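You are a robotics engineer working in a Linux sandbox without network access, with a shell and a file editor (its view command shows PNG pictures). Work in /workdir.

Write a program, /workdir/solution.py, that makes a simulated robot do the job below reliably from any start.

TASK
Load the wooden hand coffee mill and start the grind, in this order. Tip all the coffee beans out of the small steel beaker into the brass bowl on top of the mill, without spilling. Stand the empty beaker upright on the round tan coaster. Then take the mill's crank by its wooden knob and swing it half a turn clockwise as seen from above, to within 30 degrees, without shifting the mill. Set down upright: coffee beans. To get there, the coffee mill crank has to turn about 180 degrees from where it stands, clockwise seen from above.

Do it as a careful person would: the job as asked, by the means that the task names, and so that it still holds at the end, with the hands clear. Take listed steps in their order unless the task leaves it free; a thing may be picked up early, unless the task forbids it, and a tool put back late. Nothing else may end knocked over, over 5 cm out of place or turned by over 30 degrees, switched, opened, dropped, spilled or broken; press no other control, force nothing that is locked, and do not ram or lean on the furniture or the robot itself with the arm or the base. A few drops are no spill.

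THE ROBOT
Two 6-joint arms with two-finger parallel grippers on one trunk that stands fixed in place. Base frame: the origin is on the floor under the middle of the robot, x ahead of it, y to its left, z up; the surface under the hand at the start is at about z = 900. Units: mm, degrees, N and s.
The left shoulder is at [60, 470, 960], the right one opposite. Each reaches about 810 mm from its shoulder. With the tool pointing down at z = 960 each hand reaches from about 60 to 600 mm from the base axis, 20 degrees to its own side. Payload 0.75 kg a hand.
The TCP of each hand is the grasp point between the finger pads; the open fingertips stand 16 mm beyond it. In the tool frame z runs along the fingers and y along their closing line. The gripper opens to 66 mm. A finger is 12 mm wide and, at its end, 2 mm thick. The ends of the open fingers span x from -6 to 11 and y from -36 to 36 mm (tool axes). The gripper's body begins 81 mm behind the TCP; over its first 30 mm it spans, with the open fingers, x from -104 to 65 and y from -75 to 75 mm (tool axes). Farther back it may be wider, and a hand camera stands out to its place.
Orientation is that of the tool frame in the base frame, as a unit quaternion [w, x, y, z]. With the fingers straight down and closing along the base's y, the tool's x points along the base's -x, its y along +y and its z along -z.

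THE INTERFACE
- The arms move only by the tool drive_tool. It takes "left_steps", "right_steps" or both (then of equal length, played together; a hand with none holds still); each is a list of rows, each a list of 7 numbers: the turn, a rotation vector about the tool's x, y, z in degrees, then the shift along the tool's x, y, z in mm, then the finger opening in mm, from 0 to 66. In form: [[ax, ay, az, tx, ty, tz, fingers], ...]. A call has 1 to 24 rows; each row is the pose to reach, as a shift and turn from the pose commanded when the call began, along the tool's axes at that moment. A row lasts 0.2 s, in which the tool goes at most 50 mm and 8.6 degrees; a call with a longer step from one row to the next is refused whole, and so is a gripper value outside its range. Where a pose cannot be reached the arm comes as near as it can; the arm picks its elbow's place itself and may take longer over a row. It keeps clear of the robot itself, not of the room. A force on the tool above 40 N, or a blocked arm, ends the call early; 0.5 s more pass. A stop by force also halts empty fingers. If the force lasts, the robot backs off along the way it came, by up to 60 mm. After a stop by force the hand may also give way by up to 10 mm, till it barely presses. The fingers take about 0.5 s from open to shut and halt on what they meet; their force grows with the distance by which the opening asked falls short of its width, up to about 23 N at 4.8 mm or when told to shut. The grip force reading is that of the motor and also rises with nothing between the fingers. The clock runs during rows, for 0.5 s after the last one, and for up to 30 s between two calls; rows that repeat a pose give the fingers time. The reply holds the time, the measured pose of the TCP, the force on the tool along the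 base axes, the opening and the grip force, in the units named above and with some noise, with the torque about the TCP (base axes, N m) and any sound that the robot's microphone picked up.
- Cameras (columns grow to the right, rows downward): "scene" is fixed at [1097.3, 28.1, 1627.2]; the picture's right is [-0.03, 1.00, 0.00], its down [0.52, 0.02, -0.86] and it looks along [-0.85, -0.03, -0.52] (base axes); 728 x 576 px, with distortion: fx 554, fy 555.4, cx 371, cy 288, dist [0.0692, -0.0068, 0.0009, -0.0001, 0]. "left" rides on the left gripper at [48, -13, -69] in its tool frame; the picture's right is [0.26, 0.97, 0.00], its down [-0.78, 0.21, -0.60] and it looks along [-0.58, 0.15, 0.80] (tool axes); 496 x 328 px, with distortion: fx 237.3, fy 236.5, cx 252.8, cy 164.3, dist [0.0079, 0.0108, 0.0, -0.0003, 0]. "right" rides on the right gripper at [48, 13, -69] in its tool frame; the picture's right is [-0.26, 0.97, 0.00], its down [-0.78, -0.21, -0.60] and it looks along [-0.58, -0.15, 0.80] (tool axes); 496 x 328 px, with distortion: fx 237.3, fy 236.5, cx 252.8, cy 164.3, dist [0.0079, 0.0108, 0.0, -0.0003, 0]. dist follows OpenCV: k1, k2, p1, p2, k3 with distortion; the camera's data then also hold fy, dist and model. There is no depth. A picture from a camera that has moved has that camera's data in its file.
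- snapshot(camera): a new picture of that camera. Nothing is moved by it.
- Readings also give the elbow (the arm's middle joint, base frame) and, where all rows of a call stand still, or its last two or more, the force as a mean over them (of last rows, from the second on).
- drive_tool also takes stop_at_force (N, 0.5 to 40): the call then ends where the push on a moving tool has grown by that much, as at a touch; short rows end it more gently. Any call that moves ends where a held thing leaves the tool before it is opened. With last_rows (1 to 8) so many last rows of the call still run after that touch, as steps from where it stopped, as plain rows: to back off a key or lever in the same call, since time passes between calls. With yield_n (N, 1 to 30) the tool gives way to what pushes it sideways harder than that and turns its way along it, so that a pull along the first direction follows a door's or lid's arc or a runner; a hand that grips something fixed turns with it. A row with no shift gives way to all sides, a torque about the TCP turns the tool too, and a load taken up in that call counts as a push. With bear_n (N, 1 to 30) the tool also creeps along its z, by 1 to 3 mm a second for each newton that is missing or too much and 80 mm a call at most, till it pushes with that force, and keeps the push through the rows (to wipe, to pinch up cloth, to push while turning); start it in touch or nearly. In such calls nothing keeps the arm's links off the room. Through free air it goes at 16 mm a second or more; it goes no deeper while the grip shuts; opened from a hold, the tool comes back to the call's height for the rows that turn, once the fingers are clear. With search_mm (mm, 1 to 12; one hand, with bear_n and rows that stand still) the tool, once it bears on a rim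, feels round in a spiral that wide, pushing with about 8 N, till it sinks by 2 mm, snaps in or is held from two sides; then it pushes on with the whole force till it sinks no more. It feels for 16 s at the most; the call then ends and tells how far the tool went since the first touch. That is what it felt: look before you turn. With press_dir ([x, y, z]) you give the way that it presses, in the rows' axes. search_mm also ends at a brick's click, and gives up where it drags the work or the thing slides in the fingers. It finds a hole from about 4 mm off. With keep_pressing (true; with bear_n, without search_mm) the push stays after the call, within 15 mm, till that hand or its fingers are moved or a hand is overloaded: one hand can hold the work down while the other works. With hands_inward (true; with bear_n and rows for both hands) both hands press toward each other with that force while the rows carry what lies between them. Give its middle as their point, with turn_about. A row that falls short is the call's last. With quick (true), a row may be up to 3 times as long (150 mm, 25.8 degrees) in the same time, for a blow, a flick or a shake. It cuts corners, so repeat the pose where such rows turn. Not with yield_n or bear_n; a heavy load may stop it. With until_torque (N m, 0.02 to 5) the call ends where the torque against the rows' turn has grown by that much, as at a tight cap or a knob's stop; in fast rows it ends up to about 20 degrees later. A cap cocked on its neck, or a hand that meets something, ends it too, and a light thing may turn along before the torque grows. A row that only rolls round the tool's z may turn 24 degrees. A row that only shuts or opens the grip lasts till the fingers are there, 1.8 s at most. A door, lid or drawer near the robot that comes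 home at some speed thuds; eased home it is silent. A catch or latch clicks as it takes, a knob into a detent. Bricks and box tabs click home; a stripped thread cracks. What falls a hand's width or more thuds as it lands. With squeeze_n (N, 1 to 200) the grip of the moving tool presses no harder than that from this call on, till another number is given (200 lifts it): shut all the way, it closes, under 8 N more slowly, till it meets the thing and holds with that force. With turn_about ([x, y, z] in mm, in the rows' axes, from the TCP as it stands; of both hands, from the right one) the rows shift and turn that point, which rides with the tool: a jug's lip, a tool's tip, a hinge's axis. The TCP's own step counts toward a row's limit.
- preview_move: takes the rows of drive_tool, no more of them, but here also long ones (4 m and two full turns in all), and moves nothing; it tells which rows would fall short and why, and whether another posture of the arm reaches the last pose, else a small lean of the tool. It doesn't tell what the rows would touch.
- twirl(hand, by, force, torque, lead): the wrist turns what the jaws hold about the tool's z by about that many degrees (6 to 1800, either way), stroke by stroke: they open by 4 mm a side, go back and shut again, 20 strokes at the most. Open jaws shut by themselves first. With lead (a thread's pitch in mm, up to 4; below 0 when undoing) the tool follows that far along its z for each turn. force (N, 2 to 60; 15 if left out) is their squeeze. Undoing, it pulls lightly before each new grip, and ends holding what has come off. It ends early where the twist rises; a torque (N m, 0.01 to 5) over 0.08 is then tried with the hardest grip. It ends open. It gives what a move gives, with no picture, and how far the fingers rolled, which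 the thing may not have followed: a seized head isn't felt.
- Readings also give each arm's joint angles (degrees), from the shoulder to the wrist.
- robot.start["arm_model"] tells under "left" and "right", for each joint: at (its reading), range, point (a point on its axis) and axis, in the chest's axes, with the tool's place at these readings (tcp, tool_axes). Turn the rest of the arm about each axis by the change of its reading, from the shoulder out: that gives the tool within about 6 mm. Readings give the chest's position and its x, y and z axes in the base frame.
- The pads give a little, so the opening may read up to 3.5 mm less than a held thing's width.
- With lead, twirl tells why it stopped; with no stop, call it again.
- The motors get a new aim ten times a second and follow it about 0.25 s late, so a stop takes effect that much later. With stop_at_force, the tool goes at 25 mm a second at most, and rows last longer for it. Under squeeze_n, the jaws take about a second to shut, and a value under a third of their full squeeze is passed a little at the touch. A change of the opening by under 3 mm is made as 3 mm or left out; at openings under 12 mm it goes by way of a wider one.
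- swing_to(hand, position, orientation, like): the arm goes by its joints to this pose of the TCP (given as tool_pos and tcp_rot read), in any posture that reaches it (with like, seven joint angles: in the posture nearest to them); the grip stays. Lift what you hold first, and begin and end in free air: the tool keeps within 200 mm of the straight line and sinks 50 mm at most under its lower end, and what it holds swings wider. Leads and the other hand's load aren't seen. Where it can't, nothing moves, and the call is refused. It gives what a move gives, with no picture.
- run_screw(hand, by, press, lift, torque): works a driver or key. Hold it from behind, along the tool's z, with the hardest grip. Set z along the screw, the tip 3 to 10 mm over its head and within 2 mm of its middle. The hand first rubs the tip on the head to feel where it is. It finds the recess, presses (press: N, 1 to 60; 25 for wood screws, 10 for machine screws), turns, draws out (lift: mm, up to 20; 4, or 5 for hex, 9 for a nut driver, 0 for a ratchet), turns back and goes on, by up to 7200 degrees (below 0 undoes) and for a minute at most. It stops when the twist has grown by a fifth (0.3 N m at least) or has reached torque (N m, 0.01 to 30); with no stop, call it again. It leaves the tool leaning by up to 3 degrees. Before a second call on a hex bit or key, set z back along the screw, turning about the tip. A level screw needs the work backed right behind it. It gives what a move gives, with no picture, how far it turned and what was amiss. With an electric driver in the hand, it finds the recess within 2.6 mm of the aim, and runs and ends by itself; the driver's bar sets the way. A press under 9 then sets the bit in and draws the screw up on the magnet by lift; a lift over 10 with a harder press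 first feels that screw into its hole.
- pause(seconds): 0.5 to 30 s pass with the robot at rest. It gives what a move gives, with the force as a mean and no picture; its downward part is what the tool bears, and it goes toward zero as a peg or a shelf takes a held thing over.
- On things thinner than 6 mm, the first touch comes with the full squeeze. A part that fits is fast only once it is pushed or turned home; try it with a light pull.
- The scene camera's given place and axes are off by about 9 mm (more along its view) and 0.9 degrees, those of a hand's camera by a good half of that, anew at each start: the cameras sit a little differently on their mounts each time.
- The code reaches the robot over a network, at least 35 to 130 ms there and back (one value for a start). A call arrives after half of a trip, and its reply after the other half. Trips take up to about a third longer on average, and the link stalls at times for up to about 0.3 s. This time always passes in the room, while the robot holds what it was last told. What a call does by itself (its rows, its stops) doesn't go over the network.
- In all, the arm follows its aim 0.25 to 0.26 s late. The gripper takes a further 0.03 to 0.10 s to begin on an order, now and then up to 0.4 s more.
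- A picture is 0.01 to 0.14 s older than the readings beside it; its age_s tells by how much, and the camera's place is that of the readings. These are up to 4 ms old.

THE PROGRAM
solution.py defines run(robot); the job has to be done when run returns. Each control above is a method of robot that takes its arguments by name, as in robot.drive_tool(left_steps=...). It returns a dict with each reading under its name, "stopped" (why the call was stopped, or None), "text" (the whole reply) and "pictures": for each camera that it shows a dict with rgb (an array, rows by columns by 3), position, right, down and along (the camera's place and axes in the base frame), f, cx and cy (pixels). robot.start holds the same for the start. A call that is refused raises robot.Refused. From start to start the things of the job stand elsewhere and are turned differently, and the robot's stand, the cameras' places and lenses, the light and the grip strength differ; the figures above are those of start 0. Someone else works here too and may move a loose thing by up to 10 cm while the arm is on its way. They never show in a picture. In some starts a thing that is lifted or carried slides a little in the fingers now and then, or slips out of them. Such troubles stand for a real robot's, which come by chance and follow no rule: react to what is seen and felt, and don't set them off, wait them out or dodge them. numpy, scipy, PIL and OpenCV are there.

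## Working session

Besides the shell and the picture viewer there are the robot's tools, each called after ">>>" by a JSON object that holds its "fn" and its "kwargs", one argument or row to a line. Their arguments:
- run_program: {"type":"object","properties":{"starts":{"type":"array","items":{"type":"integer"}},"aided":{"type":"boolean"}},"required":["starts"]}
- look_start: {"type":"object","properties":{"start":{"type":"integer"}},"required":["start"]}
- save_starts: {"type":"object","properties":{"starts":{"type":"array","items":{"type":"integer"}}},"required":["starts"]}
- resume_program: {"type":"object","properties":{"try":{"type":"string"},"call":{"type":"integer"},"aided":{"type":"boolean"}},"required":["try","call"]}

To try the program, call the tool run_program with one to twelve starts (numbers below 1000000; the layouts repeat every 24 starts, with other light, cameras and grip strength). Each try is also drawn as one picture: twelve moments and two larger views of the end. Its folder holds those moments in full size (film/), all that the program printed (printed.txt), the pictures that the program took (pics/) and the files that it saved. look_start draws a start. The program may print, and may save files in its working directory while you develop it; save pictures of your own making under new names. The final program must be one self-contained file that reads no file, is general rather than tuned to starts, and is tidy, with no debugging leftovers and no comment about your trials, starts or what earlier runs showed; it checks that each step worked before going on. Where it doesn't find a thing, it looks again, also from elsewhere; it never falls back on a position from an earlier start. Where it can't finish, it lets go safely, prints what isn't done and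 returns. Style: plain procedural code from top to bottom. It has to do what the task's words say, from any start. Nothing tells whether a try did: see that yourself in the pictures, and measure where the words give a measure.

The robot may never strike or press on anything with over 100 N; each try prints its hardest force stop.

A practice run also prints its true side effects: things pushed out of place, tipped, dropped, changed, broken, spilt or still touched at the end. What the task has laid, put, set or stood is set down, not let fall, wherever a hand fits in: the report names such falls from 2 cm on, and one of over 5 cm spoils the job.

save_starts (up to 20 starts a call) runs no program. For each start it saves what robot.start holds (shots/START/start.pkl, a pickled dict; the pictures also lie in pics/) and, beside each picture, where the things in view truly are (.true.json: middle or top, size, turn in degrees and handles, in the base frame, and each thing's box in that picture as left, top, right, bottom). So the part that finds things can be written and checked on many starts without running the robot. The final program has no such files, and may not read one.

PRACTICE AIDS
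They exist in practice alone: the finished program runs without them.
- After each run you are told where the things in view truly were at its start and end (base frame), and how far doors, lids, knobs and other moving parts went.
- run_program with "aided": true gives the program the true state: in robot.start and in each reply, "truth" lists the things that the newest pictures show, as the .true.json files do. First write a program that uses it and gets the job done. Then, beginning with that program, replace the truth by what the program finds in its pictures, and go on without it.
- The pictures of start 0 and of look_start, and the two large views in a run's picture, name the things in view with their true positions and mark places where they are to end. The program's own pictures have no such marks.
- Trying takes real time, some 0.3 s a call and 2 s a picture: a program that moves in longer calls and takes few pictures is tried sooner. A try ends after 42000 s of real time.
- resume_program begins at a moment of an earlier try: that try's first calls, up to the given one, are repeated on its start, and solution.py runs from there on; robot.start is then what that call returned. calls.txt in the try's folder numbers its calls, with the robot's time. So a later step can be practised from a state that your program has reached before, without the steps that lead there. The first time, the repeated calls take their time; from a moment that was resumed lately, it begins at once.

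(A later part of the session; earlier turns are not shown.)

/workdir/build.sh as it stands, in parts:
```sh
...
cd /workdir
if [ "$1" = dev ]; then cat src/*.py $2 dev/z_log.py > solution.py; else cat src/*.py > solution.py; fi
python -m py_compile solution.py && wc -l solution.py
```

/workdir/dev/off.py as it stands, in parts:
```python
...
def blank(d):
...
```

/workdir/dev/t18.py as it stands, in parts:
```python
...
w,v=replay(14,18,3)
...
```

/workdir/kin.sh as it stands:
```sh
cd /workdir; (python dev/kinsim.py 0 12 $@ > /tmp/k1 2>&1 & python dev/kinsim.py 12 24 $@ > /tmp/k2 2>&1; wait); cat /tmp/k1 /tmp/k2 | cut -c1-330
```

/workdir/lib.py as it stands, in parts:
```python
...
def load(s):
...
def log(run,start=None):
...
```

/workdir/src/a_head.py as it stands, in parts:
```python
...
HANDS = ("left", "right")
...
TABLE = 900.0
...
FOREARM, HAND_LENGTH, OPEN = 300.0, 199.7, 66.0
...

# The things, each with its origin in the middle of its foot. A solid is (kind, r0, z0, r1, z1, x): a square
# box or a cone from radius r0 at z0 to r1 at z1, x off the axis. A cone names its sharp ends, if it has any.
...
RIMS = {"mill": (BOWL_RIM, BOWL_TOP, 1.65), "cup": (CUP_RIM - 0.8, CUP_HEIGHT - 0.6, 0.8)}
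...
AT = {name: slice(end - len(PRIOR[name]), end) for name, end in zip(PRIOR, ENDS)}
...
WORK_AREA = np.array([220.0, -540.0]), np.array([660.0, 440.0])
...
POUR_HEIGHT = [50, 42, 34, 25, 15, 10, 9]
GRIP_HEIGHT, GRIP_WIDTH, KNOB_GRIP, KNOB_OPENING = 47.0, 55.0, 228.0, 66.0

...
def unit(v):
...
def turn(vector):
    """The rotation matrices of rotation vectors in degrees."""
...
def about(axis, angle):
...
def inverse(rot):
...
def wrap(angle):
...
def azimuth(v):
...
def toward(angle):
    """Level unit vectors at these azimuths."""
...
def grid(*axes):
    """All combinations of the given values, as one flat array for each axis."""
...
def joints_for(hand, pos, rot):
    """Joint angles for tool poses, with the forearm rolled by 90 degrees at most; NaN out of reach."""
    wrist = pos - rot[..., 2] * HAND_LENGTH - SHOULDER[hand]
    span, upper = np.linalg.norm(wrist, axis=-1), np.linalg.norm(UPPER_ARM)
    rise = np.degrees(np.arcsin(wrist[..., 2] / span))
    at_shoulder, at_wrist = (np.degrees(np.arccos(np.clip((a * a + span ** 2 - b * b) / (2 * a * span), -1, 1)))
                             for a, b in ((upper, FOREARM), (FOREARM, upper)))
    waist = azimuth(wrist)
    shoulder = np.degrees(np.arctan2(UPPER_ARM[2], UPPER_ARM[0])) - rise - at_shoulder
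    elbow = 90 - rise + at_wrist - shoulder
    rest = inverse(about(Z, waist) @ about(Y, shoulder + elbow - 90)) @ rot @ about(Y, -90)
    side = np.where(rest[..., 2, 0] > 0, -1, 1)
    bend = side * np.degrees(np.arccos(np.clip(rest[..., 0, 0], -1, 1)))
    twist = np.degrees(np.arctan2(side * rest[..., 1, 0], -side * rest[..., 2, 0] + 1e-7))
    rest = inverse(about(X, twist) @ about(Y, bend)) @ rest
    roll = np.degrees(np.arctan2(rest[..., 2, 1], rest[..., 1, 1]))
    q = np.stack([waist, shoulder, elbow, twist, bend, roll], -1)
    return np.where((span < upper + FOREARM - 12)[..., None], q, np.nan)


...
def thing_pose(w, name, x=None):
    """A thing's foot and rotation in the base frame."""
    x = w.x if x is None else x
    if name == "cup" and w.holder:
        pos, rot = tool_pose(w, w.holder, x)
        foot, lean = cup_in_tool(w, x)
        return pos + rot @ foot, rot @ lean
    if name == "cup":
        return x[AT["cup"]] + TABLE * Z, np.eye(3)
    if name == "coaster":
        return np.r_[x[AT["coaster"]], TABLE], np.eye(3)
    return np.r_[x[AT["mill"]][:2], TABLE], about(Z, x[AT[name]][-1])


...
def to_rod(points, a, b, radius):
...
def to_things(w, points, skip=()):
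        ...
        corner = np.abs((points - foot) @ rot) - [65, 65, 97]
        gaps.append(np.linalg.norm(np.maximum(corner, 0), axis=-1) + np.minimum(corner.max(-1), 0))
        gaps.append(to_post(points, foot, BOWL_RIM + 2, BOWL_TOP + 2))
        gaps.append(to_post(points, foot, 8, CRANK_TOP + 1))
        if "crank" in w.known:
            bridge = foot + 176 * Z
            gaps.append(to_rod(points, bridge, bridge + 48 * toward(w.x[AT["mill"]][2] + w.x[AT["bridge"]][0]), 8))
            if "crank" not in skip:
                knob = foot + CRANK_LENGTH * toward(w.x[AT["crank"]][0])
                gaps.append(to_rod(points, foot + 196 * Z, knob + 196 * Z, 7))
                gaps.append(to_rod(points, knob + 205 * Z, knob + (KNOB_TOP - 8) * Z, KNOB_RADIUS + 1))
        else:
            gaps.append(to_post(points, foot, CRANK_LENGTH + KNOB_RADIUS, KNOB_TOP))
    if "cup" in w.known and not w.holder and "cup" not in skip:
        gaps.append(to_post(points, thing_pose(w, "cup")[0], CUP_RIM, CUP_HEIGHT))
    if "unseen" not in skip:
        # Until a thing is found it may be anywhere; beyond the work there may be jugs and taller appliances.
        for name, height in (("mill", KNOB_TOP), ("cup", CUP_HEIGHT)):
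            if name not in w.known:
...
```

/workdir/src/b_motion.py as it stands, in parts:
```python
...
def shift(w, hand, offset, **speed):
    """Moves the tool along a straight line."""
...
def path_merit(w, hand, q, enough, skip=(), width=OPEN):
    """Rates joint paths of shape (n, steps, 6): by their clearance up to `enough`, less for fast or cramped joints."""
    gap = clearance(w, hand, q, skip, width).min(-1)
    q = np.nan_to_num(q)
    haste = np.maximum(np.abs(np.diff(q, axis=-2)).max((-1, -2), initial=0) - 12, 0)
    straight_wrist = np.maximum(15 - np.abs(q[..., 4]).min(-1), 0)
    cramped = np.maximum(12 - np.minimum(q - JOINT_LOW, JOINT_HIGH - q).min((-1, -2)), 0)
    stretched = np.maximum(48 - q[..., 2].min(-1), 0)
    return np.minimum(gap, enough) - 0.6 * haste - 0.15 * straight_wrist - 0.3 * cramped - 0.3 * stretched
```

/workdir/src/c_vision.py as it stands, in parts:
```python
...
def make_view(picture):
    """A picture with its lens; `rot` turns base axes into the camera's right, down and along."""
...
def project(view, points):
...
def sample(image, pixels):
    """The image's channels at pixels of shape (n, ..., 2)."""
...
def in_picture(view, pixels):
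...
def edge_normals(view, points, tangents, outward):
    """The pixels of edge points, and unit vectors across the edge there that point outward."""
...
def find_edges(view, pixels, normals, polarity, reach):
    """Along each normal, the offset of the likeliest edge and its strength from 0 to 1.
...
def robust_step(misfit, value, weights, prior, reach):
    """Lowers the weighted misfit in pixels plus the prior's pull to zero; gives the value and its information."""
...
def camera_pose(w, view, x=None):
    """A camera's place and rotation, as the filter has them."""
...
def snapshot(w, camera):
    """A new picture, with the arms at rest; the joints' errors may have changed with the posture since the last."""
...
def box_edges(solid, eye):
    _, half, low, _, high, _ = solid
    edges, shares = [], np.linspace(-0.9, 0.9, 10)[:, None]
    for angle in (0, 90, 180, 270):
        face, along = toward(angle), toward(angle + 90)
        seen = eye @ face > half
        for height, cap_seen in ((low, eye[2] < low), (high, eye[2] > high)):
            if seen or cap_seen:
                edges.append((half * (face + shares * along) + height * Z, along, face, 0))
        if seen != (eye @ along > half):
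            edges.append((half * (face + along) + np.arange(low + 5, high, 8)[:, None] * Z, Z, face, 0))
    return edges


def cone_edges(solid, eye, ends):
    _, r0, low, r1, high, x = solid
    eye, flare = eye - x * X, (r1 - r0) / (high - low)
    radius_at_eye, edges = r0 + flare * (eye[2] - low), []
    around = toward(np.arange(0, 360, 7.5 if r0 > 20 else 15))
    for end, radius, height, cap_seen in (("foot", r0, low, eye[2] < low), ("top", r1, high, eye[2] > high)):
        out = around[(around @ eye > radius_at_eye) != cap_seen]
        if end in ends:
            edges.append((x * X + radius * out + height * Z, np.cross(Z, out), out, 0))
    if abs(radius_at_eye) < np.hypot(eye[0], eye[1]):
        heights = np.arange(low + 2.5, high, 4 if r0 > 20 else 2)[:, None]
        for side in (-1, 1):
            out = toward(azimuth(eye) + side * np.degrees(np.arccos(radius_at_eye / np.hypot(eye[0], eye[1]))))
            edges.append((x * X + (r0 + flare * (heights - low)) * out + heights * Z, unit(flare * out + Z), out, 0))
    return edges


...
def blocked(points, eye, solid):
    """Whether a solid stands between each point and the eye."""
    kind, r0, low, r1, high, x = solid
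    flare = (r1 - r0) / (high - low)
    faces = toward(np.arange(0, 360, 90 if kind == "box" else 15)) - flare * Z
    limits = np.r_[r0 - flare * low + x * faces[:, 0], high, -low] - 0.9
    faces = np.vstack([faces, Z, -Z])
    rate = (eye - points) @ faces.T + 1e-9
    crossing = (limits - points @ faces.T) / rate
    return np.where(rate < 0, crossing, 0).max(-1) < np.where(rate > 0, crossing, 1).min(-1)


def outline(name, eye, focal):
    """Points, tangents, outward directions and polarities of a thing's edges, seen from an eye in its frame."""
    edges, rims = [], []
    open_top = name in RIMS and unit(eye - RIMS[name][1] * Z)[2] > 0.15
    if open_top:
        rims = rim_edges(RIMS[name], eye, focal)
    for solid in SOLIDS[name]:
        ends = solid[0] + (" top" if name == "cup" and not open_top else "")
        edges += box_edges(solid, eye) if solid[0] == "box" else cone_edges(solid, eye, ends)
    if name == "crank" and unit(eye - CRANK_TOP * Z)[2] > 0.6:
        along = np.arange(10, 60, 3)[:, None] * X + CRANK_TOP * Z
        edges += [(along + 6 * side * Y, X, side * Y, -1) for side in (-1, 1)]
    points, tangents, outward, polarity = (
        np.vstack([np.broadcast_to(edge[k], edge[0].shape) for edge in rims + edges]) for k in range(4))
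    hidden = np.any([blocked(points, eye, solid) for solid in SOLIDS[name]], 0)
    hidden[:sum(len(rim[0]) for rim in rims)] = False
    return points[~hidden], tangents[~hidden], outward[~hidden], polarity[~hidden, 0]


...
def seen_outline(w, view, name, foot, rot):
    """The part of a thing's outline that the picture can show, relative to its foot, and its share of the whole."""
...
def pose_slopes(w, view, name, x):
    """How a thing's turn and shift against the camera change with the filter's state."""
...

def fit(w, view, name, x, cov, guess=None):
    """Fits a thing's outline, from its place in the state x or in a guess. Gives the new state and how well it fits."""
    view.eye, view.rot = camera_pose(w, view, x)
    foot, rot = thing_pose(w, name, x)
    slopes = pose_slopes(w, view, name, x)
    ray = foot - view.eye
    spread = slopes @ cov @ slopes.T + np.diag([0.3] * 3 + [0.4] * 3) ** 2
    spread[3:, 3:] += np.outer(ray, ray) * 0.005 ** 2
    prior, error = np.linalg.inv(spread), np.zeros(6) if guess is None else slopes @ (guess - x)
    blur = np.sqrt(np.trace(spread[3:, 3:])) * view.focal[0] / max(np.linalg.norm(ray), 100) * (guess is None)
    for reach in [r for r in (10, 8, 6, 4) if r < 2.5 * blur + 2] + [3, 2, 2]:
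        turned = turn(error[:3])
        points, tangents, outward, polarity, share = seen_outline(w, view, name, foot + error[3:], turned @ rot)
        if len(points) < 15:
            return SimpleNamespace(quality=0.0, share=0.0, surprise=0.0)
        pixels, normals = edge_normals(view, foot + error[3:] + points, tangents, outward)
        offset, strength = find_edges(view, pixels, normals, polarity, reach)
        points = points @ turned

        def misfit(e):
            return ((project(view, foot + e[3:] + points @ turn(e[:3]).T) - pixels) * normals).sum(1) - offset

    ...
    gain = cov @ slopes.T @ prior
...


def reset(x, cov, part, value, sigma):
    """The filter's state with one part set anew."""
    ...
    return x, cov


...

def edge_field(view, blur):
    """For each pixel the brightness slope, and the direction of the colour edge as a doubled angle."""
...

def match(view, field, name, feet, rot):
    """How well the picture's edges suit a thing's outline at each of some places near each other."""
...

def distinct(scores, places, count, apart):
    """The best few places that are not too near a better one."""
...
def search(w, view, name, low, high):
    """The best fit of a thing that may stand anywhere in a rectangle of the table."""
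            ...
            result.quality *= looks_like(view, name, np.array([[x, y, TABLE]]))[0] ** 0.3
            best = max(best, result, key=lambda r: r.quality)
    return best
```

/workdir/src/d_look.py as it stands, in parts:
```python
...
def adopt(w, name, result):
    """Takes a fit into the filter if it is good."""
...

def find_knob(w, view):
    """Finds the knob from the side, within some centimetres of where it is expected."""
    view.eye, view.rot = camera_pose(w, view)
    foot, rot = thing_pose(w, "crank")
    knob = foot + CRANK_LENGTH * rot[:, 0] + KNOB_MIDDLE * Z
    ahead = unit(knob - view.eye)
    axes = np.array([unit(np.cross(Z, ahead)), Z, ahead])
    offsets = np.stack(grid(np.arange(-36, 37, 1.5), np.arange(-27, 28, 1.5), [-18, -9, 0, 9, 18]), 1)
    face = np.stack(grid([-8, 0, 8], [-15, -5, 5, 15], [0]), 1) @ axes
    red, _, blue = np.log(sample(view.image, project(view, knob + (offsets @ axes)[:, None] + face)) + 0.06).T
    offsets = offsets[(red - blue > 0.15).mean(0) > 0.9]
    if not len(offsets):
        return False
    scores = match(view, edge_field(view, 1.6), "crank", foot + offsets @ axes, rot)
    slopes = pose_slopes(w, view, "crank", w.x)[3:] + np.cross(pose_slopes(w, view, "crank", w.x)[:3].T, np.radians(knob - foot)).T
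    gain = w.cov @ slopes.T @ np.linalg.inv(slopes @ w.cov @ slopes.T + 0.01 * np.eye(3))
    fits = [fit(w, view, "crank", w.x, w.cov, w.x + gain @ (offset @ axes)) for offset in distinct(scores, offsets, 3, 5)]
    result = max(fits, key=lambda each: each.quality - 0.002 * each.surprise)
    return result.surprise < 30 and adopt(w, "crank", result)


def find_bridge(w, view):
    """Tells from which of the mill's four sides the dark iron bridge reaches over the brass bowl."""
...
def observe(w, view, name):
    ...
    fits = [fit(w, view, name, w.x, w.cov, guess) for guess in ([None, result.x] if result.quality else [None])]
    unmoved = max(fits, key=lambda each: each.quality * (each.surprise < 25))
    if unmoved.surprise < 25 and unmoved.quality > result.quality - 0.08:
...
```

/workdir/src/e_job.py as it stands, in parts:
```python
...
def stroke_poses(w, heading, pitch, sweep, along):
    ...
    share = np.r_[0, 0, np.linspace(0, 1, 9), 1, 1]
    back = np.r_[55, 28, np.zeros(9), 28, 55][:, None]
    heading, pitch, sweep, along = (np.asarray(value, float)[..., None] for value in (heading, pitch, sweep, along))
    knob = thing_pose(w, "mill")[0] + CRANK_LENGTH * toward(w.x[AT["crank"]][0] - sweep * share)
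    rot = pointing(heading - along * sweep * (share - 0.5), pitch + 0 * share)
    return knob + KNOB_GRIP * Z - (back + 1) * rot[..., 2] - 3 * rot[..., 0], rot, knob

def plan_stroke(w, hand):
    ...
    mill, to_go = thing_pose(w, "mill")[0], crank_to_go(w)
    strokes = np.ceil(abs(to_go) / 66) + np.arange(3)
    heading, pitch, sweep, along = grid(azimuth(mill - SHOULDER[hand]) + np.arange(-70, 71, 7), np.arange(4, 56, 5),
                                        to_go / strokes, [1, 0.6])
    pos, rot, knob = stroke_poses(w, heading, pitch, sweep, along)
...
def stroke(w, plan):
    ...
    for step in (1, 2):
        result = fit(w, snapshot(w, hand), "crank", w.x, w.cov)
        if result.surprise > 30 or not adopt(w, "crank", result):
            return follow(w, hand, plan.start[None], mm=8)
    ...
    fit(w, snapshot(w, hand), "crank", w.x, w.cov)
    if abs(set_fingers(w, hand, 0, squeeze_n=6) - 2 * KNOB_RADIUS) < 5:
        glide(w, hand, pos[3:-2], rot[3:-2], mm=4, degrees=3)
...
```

View /tmp/a.png

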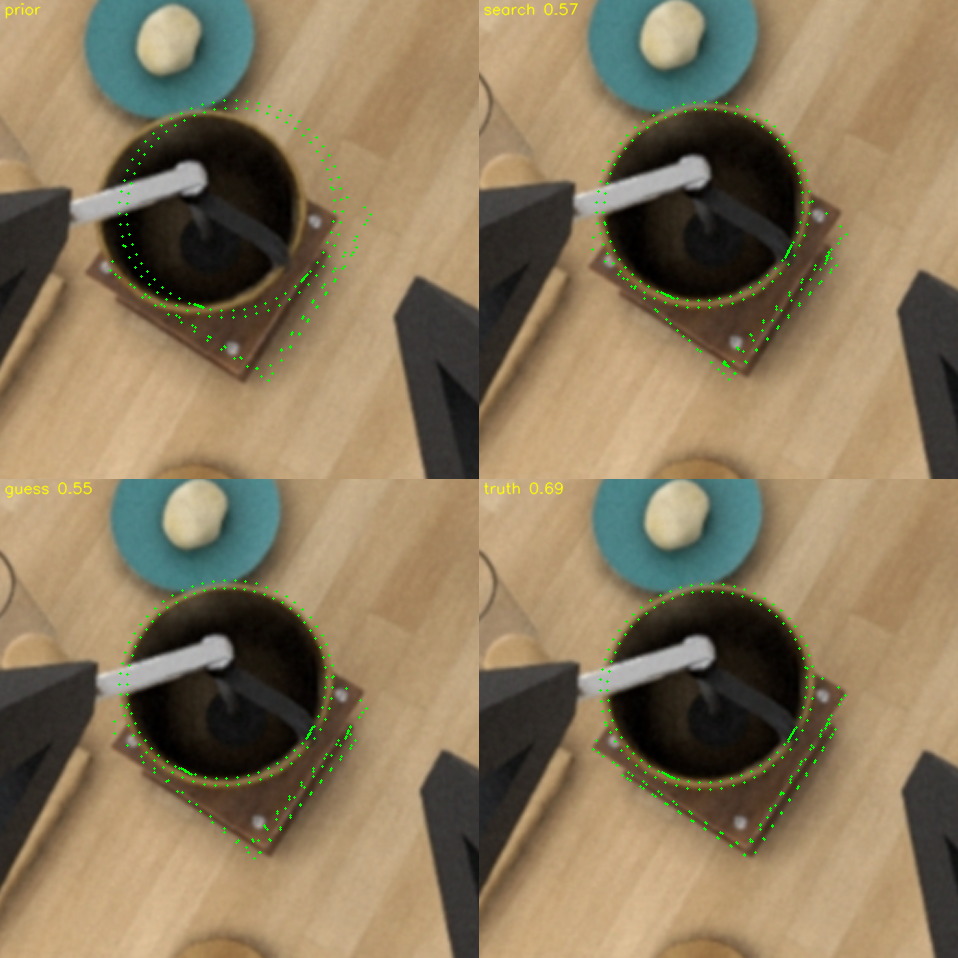

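```bash
cd /workdir && python - <<'E'
def sub(path, old, new):
    s=open(path).read()
    assert old in s, (path, old)
    open(path,'w').write(s.replace(old,new,1))
H='src/a_head.py';V='src/c_vision.py';D='src/d_look.py';J='src/e_job.py'
s=open(H).read()
a=s.index('# The things, each with'); b=s.index('RIMS = ')
s=s[:a]+'''# The things, each with its origin in the middle of its foot; the crank's is in the middle of its knob.
# A solid is (kind, r0, z0, r1, z1): a square box or a cone from radius r0 at z0 to r1 at z1. A cone names its sharp ends.
CUP_HEIGHT, CUP_RIM, CUP_FOOT = 85.0, 31.0, 26.0
BOWL_TOP, BOWL_RIM = 160.8, 56.3
CRANK_LENGTH, CRANK_TOP, KNOB_RADIUS, KNOB_MIDDLE, KNOB_TOP = 70.0, 199.5, 12.0, 224.0, 244.0
COASTER_RADIUS, COASTER_HEIGHT = 47.0, 7.0
SOLIDS = {
    "mill": [("box", 64.7, 0, 64.7, 9.7), ("box", 57.7, 9.7, 57.7, 85.3), ("box", 61.8, 85.3, 61.8, 95.7),
             ("cone", 27.2, 100.8, 50.8, 124.2), ("cone", 50.8, 124.2, 53.8, 158)],
    "crank": [("cone foot", 7.5, -20, KNOB_RADIUS, -18), ("cone", KNOB_RADIUS, -18, KNOB_RADIUS, 17),
              ("cone top", KNOB_RADIUS, 18, 7.5, 20)],
    "cup": [("cone foot", CUP_FOOT, 0, CUP_RIM - 0.2, CUP_HEIGHT - 1)],
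    "coaster": [("cone foot top", COASTER_RADIUS, 0, COASTER_RADIUS, COASTER_HEIGHT)],
}
'''+s[b:]
open(H,'w').write(s)
sub(H,'''    return np.r_[x[AT["mill"]][:2], TABLE], about(Z, x[AT[name]][-1])''','''    foot, rot = np.r_[x[AT["mill"]][:2], TABLE], about(Z, x[AT[name]][-1])
    return foot + (name == "crank") * rot @ [CRANK_LENGTH, 0, KNOB_MIDDLE], rot''')
sub(H,'''    """A thing's foot and rotation in the base frame."""''','''    """A thing's origin and rotation in the base frame."""''')
sub(H,'''                knob = foot + CRANK_LENGTH * toward(w.x[AT["crank"]][0])
                gaps.append(to_rod(points, foot + 196 * Z, knob + 196 * Z, 7))
                gaps.append(to_rod(points, knob + 205 * Z, knob + (KNOB_TOP - 8) * Z, KNOB_RADIUS + 1))''','''                knob = thing_pose(w, "crank")[0]
                gaps.append(to_rod(points, foot + 196 * Z, knob - 28 * Z, 7))
                gaps.append(to_rod(points, knob - 19 * Z, knob + 12 * Z, KNOB_RADIUS + 1))''')
sub(V,'_, half, low, _, high, _ = solid','_, half, low, _, high = solid')
sub(V,'''    _, r0, low, r1, high, x = solid
    eye, flare = eye - x * X, (r1 - r0) / (high - low)''','''    _, r0, low, r1, high = solid
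    flare = (r1 - r0) / (high - low)''')
sub(V,'(x * X + radius * out','(radius * out')
sub(V,'(x * X + (r0 + flare','((r0 + flare')
sub(V,'kind, r0, low, r1, high, x = solid','kind, r0, low, r1, high = solid')
sub(V,'limits = np.r_[r0 - flare * low + x * faces[:, 0], high, -low] - 0.9','limits = np.r_[np.full(len(faces), r0 - flare * low), high, -low] - 0.9')
sub(V,'''    if name == "crank" and unit(eye - CRANK_TOP * Z)[2] > 0.6:
        along = np.arange(10, 60, 3)[:, None] * X + CRANK_TOP * Z''','''    if name == "crank" and eye[2] > 100:
        along = np.arange(-60, -10, 3)[:, None] * X + (CRANK_TOP - KNOB_MIDDLE) * Z''')
s=open(V).read()
a=s.index('def fit('); b=s.index('def reset(')
s=s[:a]+'''def refine(w, view, name, pose, error, prior, reaches):
    """Improves the turn and shift of a thing's pose by the picture's edges, sought within ever fewer pixels."""
    foot, rot = pose
    for reach in reaches:
        turned = turn(error[:3])
        points, tangents, outward, polarity, share = seen_outline(w, view, name, foot + error[3:], turned @ rot)
        if len(points) < 15:
            return SimpleNamespace(quality=0.0, share=0.0, surprise=0.0, error=0 * error, information=prior)
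        pixels, normals = edge_normals(view, foot + error[3:] + points, tangents, outward)
        offset, strength = find_edges(view, pixels, normals, polarity, reach)
        points = points @ turned

        def misfit(e):
            return ((project(view, foot + e[3:] + points @ turn(e[:3]).T) - pixels) * normals).sum(1) - offset

        error, information = robust_step(misfit, error, strength, prior, reach)
    return SimpleNamespace(quality=np.mean(np.minimum(2 * strength, 1) * np.exp(-(misfit(error) / 0.9) ** 2)),
                           share=share, surprise=error @ prior @ error, error=error, information=information)


def swivelled(view, name, pose, error, prior):
    """A rim fits however the rest is turned about it: gives the likeliest such turn and shift."""
    foot, rot = pose
    turns = error[:3] + np.stack(grid(np.arange(-4, 5), np.arange(-4, 5), np.arange(-14, 15, 2) * (name == "mill")), 1)
    rim = RIMS[name][1] * rot[:, 2]
    errors = np.unique(np.hstack([turns, error[3:] + turn(error[:3]) @ rim - turn(turns) @ rim]), axis=0)
    scores = match(view, edge_field(view, 0.9), name, foot + errors[:, 3:], turn(errors[:, :3]) @ rot)
    return errors[np.argmax(scores - 0.003 * (errors @ prior * errors).sum(1))]


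def credit(result):
    return result.quality - 0.003 * result.surprise


def fit(w, view, name, x, cov, guess=None):
    """Fits a thing's outline, from its place in the state x or in a guess. Gives the new state and how well it fits."""
    view.eye, view.rot = camera_pose(w, view, x)
    pose, slopes = thing_pose(w, name, x), pose_slopes(w, view, name, x)
    ray = pose[0] - view.eye
    spread = slopes @ cov @ slopes.T + np.diag([0.3] * 3 + [0.4] * 3) ** 2
    spread[3:, 3:] += np.outer(ray, ray) * 0.005 ** 2
    prior, error = np.linalg.inv(spread), np.zeros(6) if guess is None else slopes @ (guess - x)
    blur = np.sqrt(np.trace(spread[3:, 3:])) * view.focal[0] / max(np.linalg.norm(ray), 100) * (guess is None)
    result = refine(w, view, name, pose, error, prior, [r for r in (10, 8, 6, 4) if r < 2.5 * blur + 2] + [3, 2, 2])
    if name in RIMS and result.quality > 0.3:
        error = swivelled(view, name, pose, result.error, prior)
        result = max(result, refine(w, view, name, pose, error, prior, [3, 2, 2]), key=credit)
    gain = cov @ slopes.T @ prior
    result.x = x + gain @ result.error
    result.cov = cov - gain @ (spread - np.linalg.inv(result.information)) @ gain.T
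    return result


'''+s[b:]
a=s.index('def edge_field('); b=s.index('def distinct(')
block=s[a:b]; s=s[:a]+s[b:]
block=block[:block.index('def match(')]+'''def match(view, field, name, feet, rots):
    """How well the picture's edges suit a thing's outline in each of some poses near each other."""
    rots = np.broadcast_to(rots, (len(feet), 3, 3))
    middle, rot = feet.mean(0), rots[len(rots) // 2]
    edges = outline(name, (view.eye - middle) @ rot, view.focal[0])
    points, tangents, outward, polarity = (part[edges[3] >= 0] for part in edges)
    nx, ny = edge_normals(view, middle + points @ rot.T, tangents @ rot.T, outward @ rot.T)[1].T
    pixels = project(view, feet[:, None] + points @ inverse(rots))
    gx, gy, along, askew = np.moveaxis(sample(field, pixels), -1, 0)
    suits = np.where(polarity > 0, gx * nx + gy * ny, along * (nx * nx - ny * ny) + askew * 2 * nx * ny)
    return (suits * in_picture(view, pixels)).mean(1)


'''
s=s.replace('def refine(',block+'def refine(')
s=s.replace('best = max(best, result, key=lambda r: r.quality)','best = max(best, result, key=credit)')
open(V,'w').write(s)
s=open(D).read()
a=s.index('def find_knob('); b=s.index('def find_bridge(')
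s=s[:a]+'''def find_knob(w, view):
    """Finds the tan knob from the side, within some centimetres of where it is expected."""
    view.eye, view.rot = camera_pose(w, view)
    knob, rot = thing_pose(w, "crank")
    ahead = unit(knob - view.eye)
    axes = np.array([unit(np.cross(Z, ahead)), Z, ahead])
    offsets = np.stack(grid(np.arange(-36, 37, 1.5), np.arange(-27, 28, 1.5), [-18, -9, 0, 9, 18]), 1)
    face = np.stack(grid([-8, 0, 8], [-15, -5, 5, 15], [0]), 1)
    red, _, blue = np.log(sample(view.image, project(view, knob + (offsets[:, None] + face) @ axes)) + 0.06).T
    offsets = offsets[(red - blue > 0.15).mean(0) > 0.9]
    if not len(offsets):
        return False
    scores = match(view, edge_field(view, 1.6), "crank", knob + offsets @ axes, rot)
    slopes = pose_slopes(w, view, "crank", w.x)[3:]
    gain = w.cov @ slopes.T @ np.linalg.inv(slopes @ w.cov @ slopes.T + 0.01 * np.eye(3))
    guesses = [None] + [w.x + gain @ (offset @ axes) for offset in distinct(scores, offsets, 3, 5)]
    result = max((fit(w, view, "crank", w.x, w.cov, guess) for guess in guesses), key=credit)
    return result.surprise < 30 and adopt(w, "crank", result)


'''+s[b:]
s=s.replace('unmoved = max(fits, key=lambda each: each.quality * (each.surprise < 25))','unmoved = max(fits, key=lambda each: credit(each) * (each.surprise < 25))')
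open(D,'w').write(s)
sub(J,'''        result = fit(w, snapshot(w, hand), "crank", w.x, w.cov)
        if result.surprise > 30 or not adopt(w, "crank", result):''','''        if not find_knob(w, snapshot(w, hand)):''')
sub(J,'''    back = np.r_[55, 28, np.zeros(9), 28, 55][:, None]
''','''    back = np.r_[55, 28, np.zeros(9), 28, 55][:, None]
    height = KNOB_GRIP - np.r_[0, 0, 0, np.linspace(4, 10, 8), 10, 10][:, None]
''')
sub(J,'knob + KNOB_GRIP * Z - (back','knob + height * Z - (back')
sub(J,'squeeze_n=6','squeeze_n=5')
sub(H,'47.0, 55.0, 228.0, 66.0','47.0, 55.0, 232.0, 66.0')
sub('dev/kinsim.py','def find_bridge(','def find_knob(w,view): return True\ndef find_bridge(')
sub('dev/z_log.py',"""err=f"err {wrap(w.x[AT['crank']][0]-azimuth(np.array(t['handles'][0])-t['pivot'])):.1f}\"""","""err=f"err {wrap(w.x[AT['crank']][0]-azimuth(np.array(t['handles'][0])-t['pivot'])):.1f} {foot-t['handles'][0]} true mill {_TRUTH['coffee mill']['centre'][:2]} {_TRUTH['coffee mill']['yaw']} now {t['now']}\"""")
E
python dev/t18.py; cat > dev/t19.py <<'E'
# regression of observe/search on the saved scene pictures
exec(open('/workdir/dev/off.py').read())
t0=time.time()
for s in range(int(sys.argv[1]),int(sys.argv[2])):
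    d,T=load(s);w=blank(d);w.arms={h:SimpleNamespace(ahead=[]) for h in HANDS}
    v=make_view(d['pictures']['scene']);v.camera='scene';v.given=SimpleNamespace(eye=v.eye,rot=v.rot);o=[]
    for n,k in (('mill','coffee mill'),('cup','coffee bean cup'),('coaster','coaster')):
        r=search(w,v,n,*WORK_AREA);ok=adopt(w,n,r);e=thing_pose(w,n)[0][:2]-T[k]['centre'][:2]
        o.append(f"{n} {r.quality:.2f} {np.linalg.norm(e):.0f}"+(f" y{w.x[AT['mill']][2]-T[k]['yaw']+90:.1f}" if n=='mill' else '')+('' if ok and np.linalg.norm(e)<40 else ' !!!!'))
    print(s,' | '.join(o),flush=True)
print(time.time()-t0)
E
(python dev/t19.py 0 24 > /tmp/r1 & python dev/t19.py 24 48 > /tmp/r2; wait); paste /tmp/r1 /tmp/r2
```

```text
[array([491.8,  50.3,   0. ]), array([501.5,  40.6, -18. ]), array([470.6,  60. , -18. ]), array([475.5,  74.5,  -9. ])]
0.6840744113771561 7.975487931532029 [496.3  23.7  -4.1] [-0.1 -0.2 -0.2 -2.5 -1.3  0.2]
0.6860141159093384 5.416027611470253 [497.8  26.9  -3.2] [-0.2 -0.3 -0.1 -1.9 -1.2 -0.5]
0.689208473994783 5.363691970272374 [497.7  26.9  -3.2] [-0.2 -0.3 -0.1 -1.9 -1.2 -0.5]
[8.3 8.5 0.8]
0 mill 0.68 2 y0.0 | cup 0.93 3 | coaster 0.86 4	24 mill 0.61 8 y1.3 | cup 0.78 12 | coaster 0.69 8
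1 mill 0.61 19 y0.3 | cup 0.86 15 | coaster 0.76 17	25 mill 0.69 10 y0.3 | cup 0.73 14 | coaster 0.55 440 !!!!
2 mill 0.68 8 y-0.6 | cup 0.84 10 | coaster 0.70 4	26 mill 0.66 4 y0.0 | cup 0.83 2 | coaster 0.71 6
3 mill 0.72 11 y-0.8 | cup 0.91 11 | coaster 0.83 12	27 mill 0.63 25 y-1.6 | cup 0.77 24 | coaster 0.81 23
4 mill 0.65 10 y0.3 | cup 0.71 8 | coaster 0.55 9	28 mill 0.73 4 y0.0 | cup 0.83 3 | coaster 0.83 6
5 mill 0.69 13 y-0.2 | cup 0.85 15 | coaster 0.69 10	29 mill 0.61 15 y-0.2 | cup 0.76 18 | coaster 0.70 12
6 mill 0.56 14 y-0.7 | cup 0.84 12 | coaster 0.78 15	30 mill 0.66 14 y-1.1 | cup 0.81 13 | coaster 0.90 14
7 mill 0.64 10 y-0.9 | cup 0.92 10 | coaster 0.82 8	31 mill 0.65 13 y-0.1 | cup 0.90 14 | coaster 0.82 12
8 mill 0.65 8 y-0.1 | cup 0.84 9 | coaster 0.88 9	32 mill 0.65 12 y0.1 | cup 0.78 12 | coaster 0.80 13
9 mill 0.60 6 y-0.0 | cup 0.83 5 | coaster 0.83 6	33 mill 0.63 8 y-0.0 | cup 0.86 9 | coaster 0.75 9
10 mill 0.67 28 y-0.5 | cup 0.85 31 | coaster 0.86 26	34 mill 0.63 12 y0.2 | cup 0.82 12 | coaster 0.67 11
11 mill 0.64 6 y-0.6 | cup 0.72 10 | coaster 0.80 6	35 mill 0.64 17 y-0.2 | cup 0.67 9 | coaster 0.78 18
12 mill 0.70 8 y0.2 | cup 0.94 9 | coaster 0.87 13	36 mill 0.64 6 y0.4 | cup 0.77 5 | coaster 0.83 6
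13 mill 0.57 10 y0.0 | cup 0.86 7 | coaster 0.85 10	37 mill 0.59 9 y-0.2 | cup 0.87 7 | coaster 0.83 9
14 mill 0.59 3 y-1.0 | cup 0.78 8 | coaster 0.36 397 !!!!	38 mill 0.62 8 y-0.7 | cup 0.82 9 | coaster 0.73 8
15 mill 0.64 4 y-0.5 | cup 0.67 3 | coaster 0.75 8	39 mill 0.65 15 y-0.7 | cup 0.90 14 | coaster 0.72 16
16 mill 0.59 6 y0.1 | cup 0.77 6 | coaster 0.77 9	40 mill 0.65 12 y0.7 | cup 0.76 11 | coaster 0.81 14
17 mill 0.62 22 y-0.5 | cup 0.82 24 | coaster 0.75 20	41 mill 0.63 4 y0.2 | cup 0.83 6 | coaster 0.84 4
18 mill 0.64 10 y-0.2 | cup 0.80 8 | coaster 0.67 8	42 mill 0.71 20 y-0.2 | cup 0.78 22 | coaster 0.74 22
19 mill 0.60 6 y0.1 | cup 0.79 7 | coaster 0.74 7	43 mill 0.68 12 y0.5 | cup 0.77 10 | coaster 0.56 12
20 mill 0.65 19 y0.1 | cup 0.80 18 | coaster 0.60 19	44 mill 0.62 7 y-0.1 | cup 0.88 8 | coaster 0.79 7
21 mill 0.67 10 y0.4 | cup 0.76 11 | coaster 0.88 11	45 mill 0.60 4 y-0.2 | cup 0.82 5 | coaster 0.73 3
22 mill 0.69 10 y-0.1 | cup 0.92 13 | coaster 0.77 10	46 mill 0.67 12 y-0.0 | cup 0.77 16 | coaster 0.80 13
23 mill 0.65 7 y0.3 | cup 0.92 9 | coaster 0.90 5	47 mill 0.61 22 y-0.4 | cup 0.87 24 | coaster 0.76 20
104.19234824180603	112.59951281547546
```

```bash
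cd /workdir && python - <<'E'
def sub(path, old, new):
    s=open(path).read()
    assert old in s, (path, old)
    open(path,'w').write(s.replace(old,new,1))
sub('src/a_head.py','span < upper + FOREARM - 12','span < upper + FOREARM - 4')
sub('src/b_motion.py','stretched = np.maximum(48 - q[..., 2].min(-1), 0)','stretched = np.interp(q[..., 2].min(-1), [24, 36, 48], [30, 4, 0])')
sub('src/b_motion.py','- 0.3 * cramped - 0.3 * stretched','- 0.3 * cramped - stretched')
sub('src/e_job.py','np.ceil(abs(to_go) / 66) + np.arange(3)','np.ceil(abs(to_go) / np.array([66, 48, 36, 24]))')
sub('src/e_job.py','to_go / strokes, [1, 0.6])','to_go / np.unique(strokes), [1, 0.6])')
E
X=x_crank.py ./kin.sh | sed -n '10,11p;17,24p'; ./build.sh dev dev/x_crank.py
```

```text
9 L14 -32/24/36/1.0 | L12 -53/19/24/1.0 | R14 19/29/40/1.0 | R15 47/39/40/1.0 | R17 47/49/40/1.0 | gap 31 n 52
10 R8 61/14/22/1.0 | R14 33/24/32/1.0 | R15 19/29/42/1.0 | R13 68/19/28/1.0 | R17 26/49/56/1.0 | gap 28 n 52
16 L14 -21/24/36/1.0 | L14 -35/24/24/1.0 | R15 19/34/40/1.0 | R15 75/14/40/1.0 | R17 68/39/40/1.0 | gap 34 n 58
17 R18 16/39/60/1.0 | R16 2/44/60/1.0 | R19 58/54/60/1.0 | gap 32 n 31
18 L15 -24/34/45/1.0 | L15 -45/24/34/1.0 | R13 21/24/34/1.0 | R15 70/19/34/1.0 | R17 63/39/34/1.0 | gap 35 n 54
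19 L18 -18/39/60/1.0 | L19 -46/39/60/1.0 | L17 -67/44/60/1.0 | gap 33 n 30
20 L5 -32/14/22/1.0 | R7 47/19/32/0.6 | R13 19/24/42/1.0 | R13 5/29/28/1.0 | R15 33/39/56/1.0 | gap 31 n 55
21 R19 34/44/60/1.0 | R17 13/49/60/1.0 | R16 76/14/60/1.0 | gap 31 n 32
22 R19 45/39/60/1.0 | R18 17/39/60/1.0 | R14 -11/34/30/1.0 | R15 94/19/30/1.0 | gap 34 n 44
23 R16 31/34/45/1.0 | R15 3/24/45/1.0 | R16 73/19/45/1.0 | R18 52/54/45/1.0 | gap 33 n 42
1384 solution.py
```

>>> {"fn": "run_program", "kwargs": {
  "starts": [0,18,20,1,9,10],
  "aided": true
}}

```text
start 0: the program ran to its end; ended at 141 s after 89 calls; force stops 0; side effects: none; picture: runs/015_start0/film.png
truly, at the start (base frame, mm): coffee bean cup middle [333.0, -164.0, 943.0], turned 158.0 degrees; coffee mill middle [470.0, -63.0, 992.0], turned 90.0 degrees; coaster middle [398.0, 158.0, 903.0], turned -1.0 degrees; coffee mill crank middle [505.0, -21.0, 1113.0], turned to 40.0 degrees (shut 0.0, open 360.0); egg cup middle [330.0, -613.0, 924.0], turned 90.0 degrees; water jug middle [581.0, -392.0, 975.0], turned -100.0 degrees; kitchen scale tare button middle [569.0, 345.0, 919.0], slid to -0.0 (shut 0.0, open 2.0); wooden spoon middle [560.0, -640.0, 908.0], turned -87.0 degrees; kitchen scale middle [655.0, 400.0, 909.0], turned -90.0 degrees
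truly, at the end (base frame, mm): coffee bean cup middle [333.0, -164.0, 943.0], turned 158.0 degrees; coffee mill middle [474.0, -71.0, 992.0], turned 84.0 degrees; coaster middle [398.0, 158.0, 903.0], turned -1.0 degrees; coffee mill crank middle [438.0, -112.0, 1114.0], turned to 216.3 degrees (shut 0.0, open 360.0); egg cup middle [330.0, -613.0, 924.0], turned 90.0 degrees; water jug middle [581.0, -392.0, 975.0], turned -100.0 degrees; kitchen scale tare button middle [569.0, 345.0, 919.0], slid to -0.0 (shut 0.0, open 2.0); wooden spoon middle [560.0, -640.0, 908.0], turned -87.0 degrees; kitchen scale middle [655.0, 400.0, 909.0], turned -90.0 degrees
truly, parts that move: coffee mill crank turns from 0 (shut) to 360 (open) degrees: 40 at the start, 39.4 to 216.3 on the way, 216.3 at the end; kitchen scale tare button slides from 0 (shut) to 2 (open) mm: -0 at the start, -0 to -0 on the way, -0 at the end; soda maker button slides from 0 (shut) to 12 (open) mm: -0 at the start, -0 to -0 on the way, -0 at the end

start 18: the program ran to its end; ended at 116 s after 73 calls; force stops 0; side effects: none; picture: runs/015_start18/film.png
truly, at the start (base frame, mm): coffee bean cup middle [317.0, -223.0, 943.0], turned -103.0 degrees; coffee mill middle [498.0, 33.0, 992.0], turned 87.0 degrees; coaster middle [416.0, 217.0, 903.0], turned 170.0 degrees; coffee mill crank middle [535.0, 73.0, 1113.0], turned to 40.0 degrees (shut 0.0, open 360.0); egg cup middle [330.0, -493.0, 924.0], turned 90.0 degrees; kitchen scale tare button middle [569.0, 395.0, 919.0], slid to -0.0 (shut 0.0, open 2.0); water jug middle [581.0, -342.0, 975.0], turned -100.0 degrees; wooden spoon middle [560.0, -590.0, 908.0], turned -87.0 degrees; kitchen scale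 middle [655.0, 450.0, 909.0], turned -90.0 degrees
truly, at the end (base frame, mm): coffee bean cup middle [317.0, -223.0, 943.0], turned -103.0 degrees; coffee mill middle [498.0, 33.0, 992.0], turned 87.0 degrees; coaster middle [416.0, 217.0, 903.0], turned 170.0 degrees; coffee mill crank middle [541.0, 0.0, 1114.0], turned to 124.5 degrees (shut 0.0, open 360.0); egg cup middle [330.0, -493.0, 924.0], turned 90.0 degrees; coffee grounds box middle [514.0, 32.0, 940.0], turned 87.0 degrees; orange half middle [675.0, 155.0, 931.0], turned -90.0 degrees; water jug middle [581.0, -342.0, 975.0], turned -100.0 degrees; fruit board middle [675.0, 200.0, 907.0], turned -90.0 degrees; orange half middle [675.0, 245.0, 931.0], turned -90.0 degrees; juice glass middle [725.0, 40.0, 943.0], turned -90.0 degrees; wooden spoon middle [560.0, -590.0, 908.0], turned -87.0 degrees; pasta dough middle [645.0, -130.0, 917.0], turned -90.0 degrees; dough plate middle [645.0, -130.0, 908.0], turned -90.0 degrees; kitchen scale tare button middle [569.0, 395.0, 919.0], slid to -0.0 (shut 0.0, open 2.0)
truly, parts that move: coffee mill crank turns from 0 (shut) to 360 (open) degrees: 40 at the start, 40 to 124.5 on the way, 124.5 at the end; kitchen scale tare button slides from 0 (shut) to 2 (open) mm: -0 at the start, -0 to -0 on the way, -0 at the end; soda maker button slides from 0 (shut) to 12 (open) mm: -0 at the start, -0 to -0 on the way, -0 at the end
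py", line 1379, in run
    try: _run(_Robot(robot))
         ~~~~^^^^^^^^^^^^^^^
  File "solution.py", line 1321, in run
    turn_crank(w)
    ~~~~~~~~~~^^^
  File "solution.py", line 1276, in turn_crank
    inspect_mill(w, hand)
    ~~~~~~~~~~~~^^^^^^^^^
  File "solution.py", line 1014, in inspect_mill
    raise Stuck("the crank cannot be made out")
<run_path>.Stuck: the crank cannot be made out

start 20: the program ran to its end; ended at 228 s after 144 calls; force stops 0; side effects: none; picture: runs/015_start20/film.png
truly, at the start (base frame, mm): coffee bean cup middle [490.0, -185.0, 943.0], turned -32.0 degrees; coffee mill middle [555.0, -50.0, 992.0], turned 90.0 degrees; coaster middle [420.0, 74.0, 903.0], turned -178.0 degrees; coffee mill crank middle [590.0, -8.0, 1113.0], turned to 40.0 degrees (shut 0.0, open 360.0); egg cup middle [415.0, -600.0, 924.0], turned 90.0 degrees; water jug middle [631.0, -492.0, 975.0], turned -100.0 degrees
truly, at the end (base frame, mm): coffee bean cup middle [490.0, -185.0, 943.0], turned -32.0 degrees; coffee mill middle [555.0, -50.0, 992.0], turned 90.0 degrees; coaster middle [420.0, 74.0, 903.0], turned -178.0 degrees; coffee mill crank middle [522.0, -94.0, 1114.0], turned to 217.4 degrees (shut 0.0, open 360.0); egg cup middle [415.0, -600.0, 924.0], turned 90.0 degrees; water jug middle [631.0, -492.0, 975.0], turned -100.0 degrees
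truly, parts that move: coffee mill crank turns from 0 (shut) to 360 (open) degrees: 40 at the start, 39.5 to 217.4 on the way, 217.4 at the end; kitchen scale tare button slides from 0 (shut) to 2 (open) mm: -0 at the start, -0 to -0 on the way, -0 at the end; soda maker button slides from 0 (shut) to 12 (open) mm: -0 at the start, -0 to -0 on the way, -0 at the end

start 1: the program ran to its end; ended at 47 s after 34 calls; force stops 0; side effects: none; picture: runs/015_start1/film.png
truly, at the start (base frame, mm): coffee bean cup middle [522.0, -192.0, 943.0], turned 81.0 degrees; coffee mill middle [480.0, -33.0, 992.0], turned 119.0 degrees; coaster middle [332.0, 288.0, 903.0], turned 89.0 degrees; coffee mill crank middle [490.0, 21.0, 1113.0], turned to 40.0 degrees (shut 0.0, open 360.0); egg cup middle [358.0, -550.0, 924.0], turned 90.0 degrees; water jug middle [581.0, -442.0, 975.0], turned -100.0 degrees; kitchen scale tare button middle [569.0, 295.0, 919.0], slid to -0.0 (shut 0.0, open 2.0); wooden spoon middle [560.0, -690.0, 908.0], turned -87.0 degrees; kitchen scale middle [655.0, 350.0, 909.0], turned -90.0 degrees
truly, at the end (base frame, mm): coffee bean cup middle [522.0, -192.0, 943.0], turned 81.0 degrees; coffee mill middle [480.0, -33.0, 992.0], turned 119.0 degrees; coaster middle [332.0, 288.0, 903.0], turned 89.0 degrees; coffee mill crank middle [505.0, 15.0, 1114.0], turned to 57.0 degrees (shut 0.0, open 360.0); coffee grounds box middle [494.0, -25.0, 940.0], turned 119.0 degrees; pasta dough middle [645.0, -230.0, 917.0], turned -90.0 degrees; dough plate middle [645.0, -230.0, 908.0], turned -90.0 degrees; orange half middle [675.0, 55.0, 931.0], turned -90.0 degrees; juice glass middle [725.0, -60.0, 943.0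], turned -90.0 degrees; kitchen scale tare button middle [569.0, 295.0, 919.0], slid to -0.0 (shut 0.0, open 2.0); water jug middle [581.0, -442.0, 975.0], turned -100.0 degrees; fruit board middle [675.0, 100.0, 907.0], turned -90.0 degrees; orange half middle [675.0, 145.0, 931.0], turned -90.0 degrees; kitchen scale middle [655.0, 350.0, 909.0], turned -90.0 degrees
truly, parts that move: coffee mill crank turns from 0 (shut) to 360 (open) degrees: 40 at the start, 40 to 57 on the way, 57 at the end; kitchen scale tare button slides from 0 (shut) to 2 (open) mm: -0 at the start, -0 to -0 on the way, -0 at the end
py", line 1379, in run
    try: _run(_Robot(robot))
         ~~~~^^^^^^^^^^^^^^^
  File "solution.py", line 1321, in run
    turn_crank(w)
    ~~~~~~~~~~^^^
  File "solution.py", line 1276, in turn_crank
    inspect_mill(w, hand)
    ~~~~~~~~~~~~^^^^^^^^^
  File "solution.py", line 1014, in inspect_mill
    raise Stuck("the crank cannot be made out")
<run_path>.Stuck: the crank cannot be made out

start 9: the program ran to its end; ended at 213 s after 133 calls; force stops 0; side effects: none; picture: runs/015_start9/film.png
truly, at the start (base frame, mm): coffee bean cup middle [492.0, -229.0, 943.0], turned 179.0 degrees; coffee mill middle [503.0, 7.0, 992.0], turned 71.0 degrees; coaster middle [500.0, 177.0, 903.0], turned 128.0 degrees; coffee mill crank middle [550.0, 35.0, 1113.0], turned to 40.0 degrees (shut 0.0, open 360.0); egg cup middle [380.0, -518.0, 924.0], turned 90.0 degrees; kitchen scale tare button middle [619.0, 445.0, 919.0], slid to -0.0 (shut 0.0, open 2.0); wooden spoon middle [610.0, -540.0, 908.0], turned -87.0 degrees; water jug middle [631.0, -292.0, 975.0], turned -100.0 degrees
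truly, at the end (base frame, mm): coffee bean cup middle [492.0, -229.0, 943.0], turned 179.0 degrees; coffee mill middle [503.0, 7.0, 992.0], turned 71.0 degrees; coaster middle [500.0, 177.0, 903.0], turned 128.0 degrees; coffee mill crank middle [459.0, -25.0, 1114.0], turned to 215.8 degrees (shut 0.0, open 360.0); egg cup middle [380.0, -518.0, 924.0], turned 90.0 degrees; wooden spoon middle [610.0, -540.0, 908.0], turned -87.0 degrees; water jug middle [631.0, -292.0, 975.0], turned -100.0 degrees
truly, parts that move: coffee mill crank turns from 0 (shut) to 360 (open) degrees: 40 at the start, 40 to 215.8 on the way, 215.8 at the end; kitchen scale tare button slides from 0 (shut) to 2 (open) mm: -0 at the start, -0 to -0 on the way, -0 at the end; soda maker button slides from 0 (shut) to 12 (open) mm: -0 at the start, -0 to -0 on the way, -0 at the end

start 10: the program ran to its end; ended at 39 s after 28 calls; force stops 0; side effects: none; picture: runs/015_start10/film.png
truly, at the start (base frame, mm): coffee bean cup middle [454.0, -337.0, 943.0], turned -59.0 degrees; coffee mill middle [544.0, -64.0, 992.0], turned 80.0 degrees; coaster middle [478.0, 123.0, 903.0], turned -93.0 degrees; coffee mill crank middle [586.0, -29.0, 1113.0], turned to 40.0 degrees (shut 0.0, open 360.0); egg cup middle [380.0, -675.0, 924.0], turned 90.0 degrees; water jug middle [631.0, -442.0, 975.0], turned -100.0 degrees; kitchen scale tare button middle [619.0, 295.0, 919.0], slid to -0.0 (shut 0.0, open 2.0)
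truly, at the end (base frame, mm): coffee bean cup middle [454.0, -337.0, 943.0], turned -59.0 degrees; coffee mill middle [544.0, -64.0, 992.0], turned 80.0 degrees; coaster middle [478.0, 123.0, 903.0], turned -93.0 degrees; coffee mill crank middle [586.0, -29.0, 1113.0], turned to 40.0 degrees (shut 0.0, open 360.0); coffee grounds box middle [560.0, -67.0, 940.0], turned 80.0 degrees; pasta dough middle [695.0, -230.0, 917.0], turned -90.0 degrees; dough plate middle [695.0, -230.0, 908.0], turned -90.0 degrees; juice glass middle [775.0, -60.0, 943.0], turned -90.0 degrees; orange half middle [725.0, 55.0, 931.0], turned -90.0 degrees; water jug middle [631.0, -442.0, 975.0], turned -100.0 degrees; kitchen scale tare button middle [619.0, 295.0, 919.0], slid to -0.0 (shut 0.0, open 2.0); fruit board middle [725.0, 100.0, 907.0], turned -90.0 degrees
truly, parts that move: coffee mill crank turns from 0 (shut) to 360 (open) degrees: 40 at the start, 40 to 40 on the way, 40 at the end; kitchen scale tare button slides from 0 (shut) to 2 (open) mm: -0 at the start, -0 to -0 on the way, -0 at the end; soda maker button slides from 0 (shut) to 12 (open) mm: -0 at the start, -0 to -0 on the way, -0 at the end
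py", line 1379, in run
    try: _run(_Robot(robot))
         ~~~~^^^^^^^^^^^^^^^
  File "solution.py", line 1321, in run
    turn_crank(w)
    ~~~~~~~~~~^^^
  File "solution.py", line 1276, in turn_crank
    inspect_mill(w, hand)
    ~~~~~~~~~~~~^^^^^^^^^
  File "solution.py", line 1014, in inspect_mill
    raise Stuck("the crank cannot be made out")
<run_path>.Stuck: the crank cannot be made out
```

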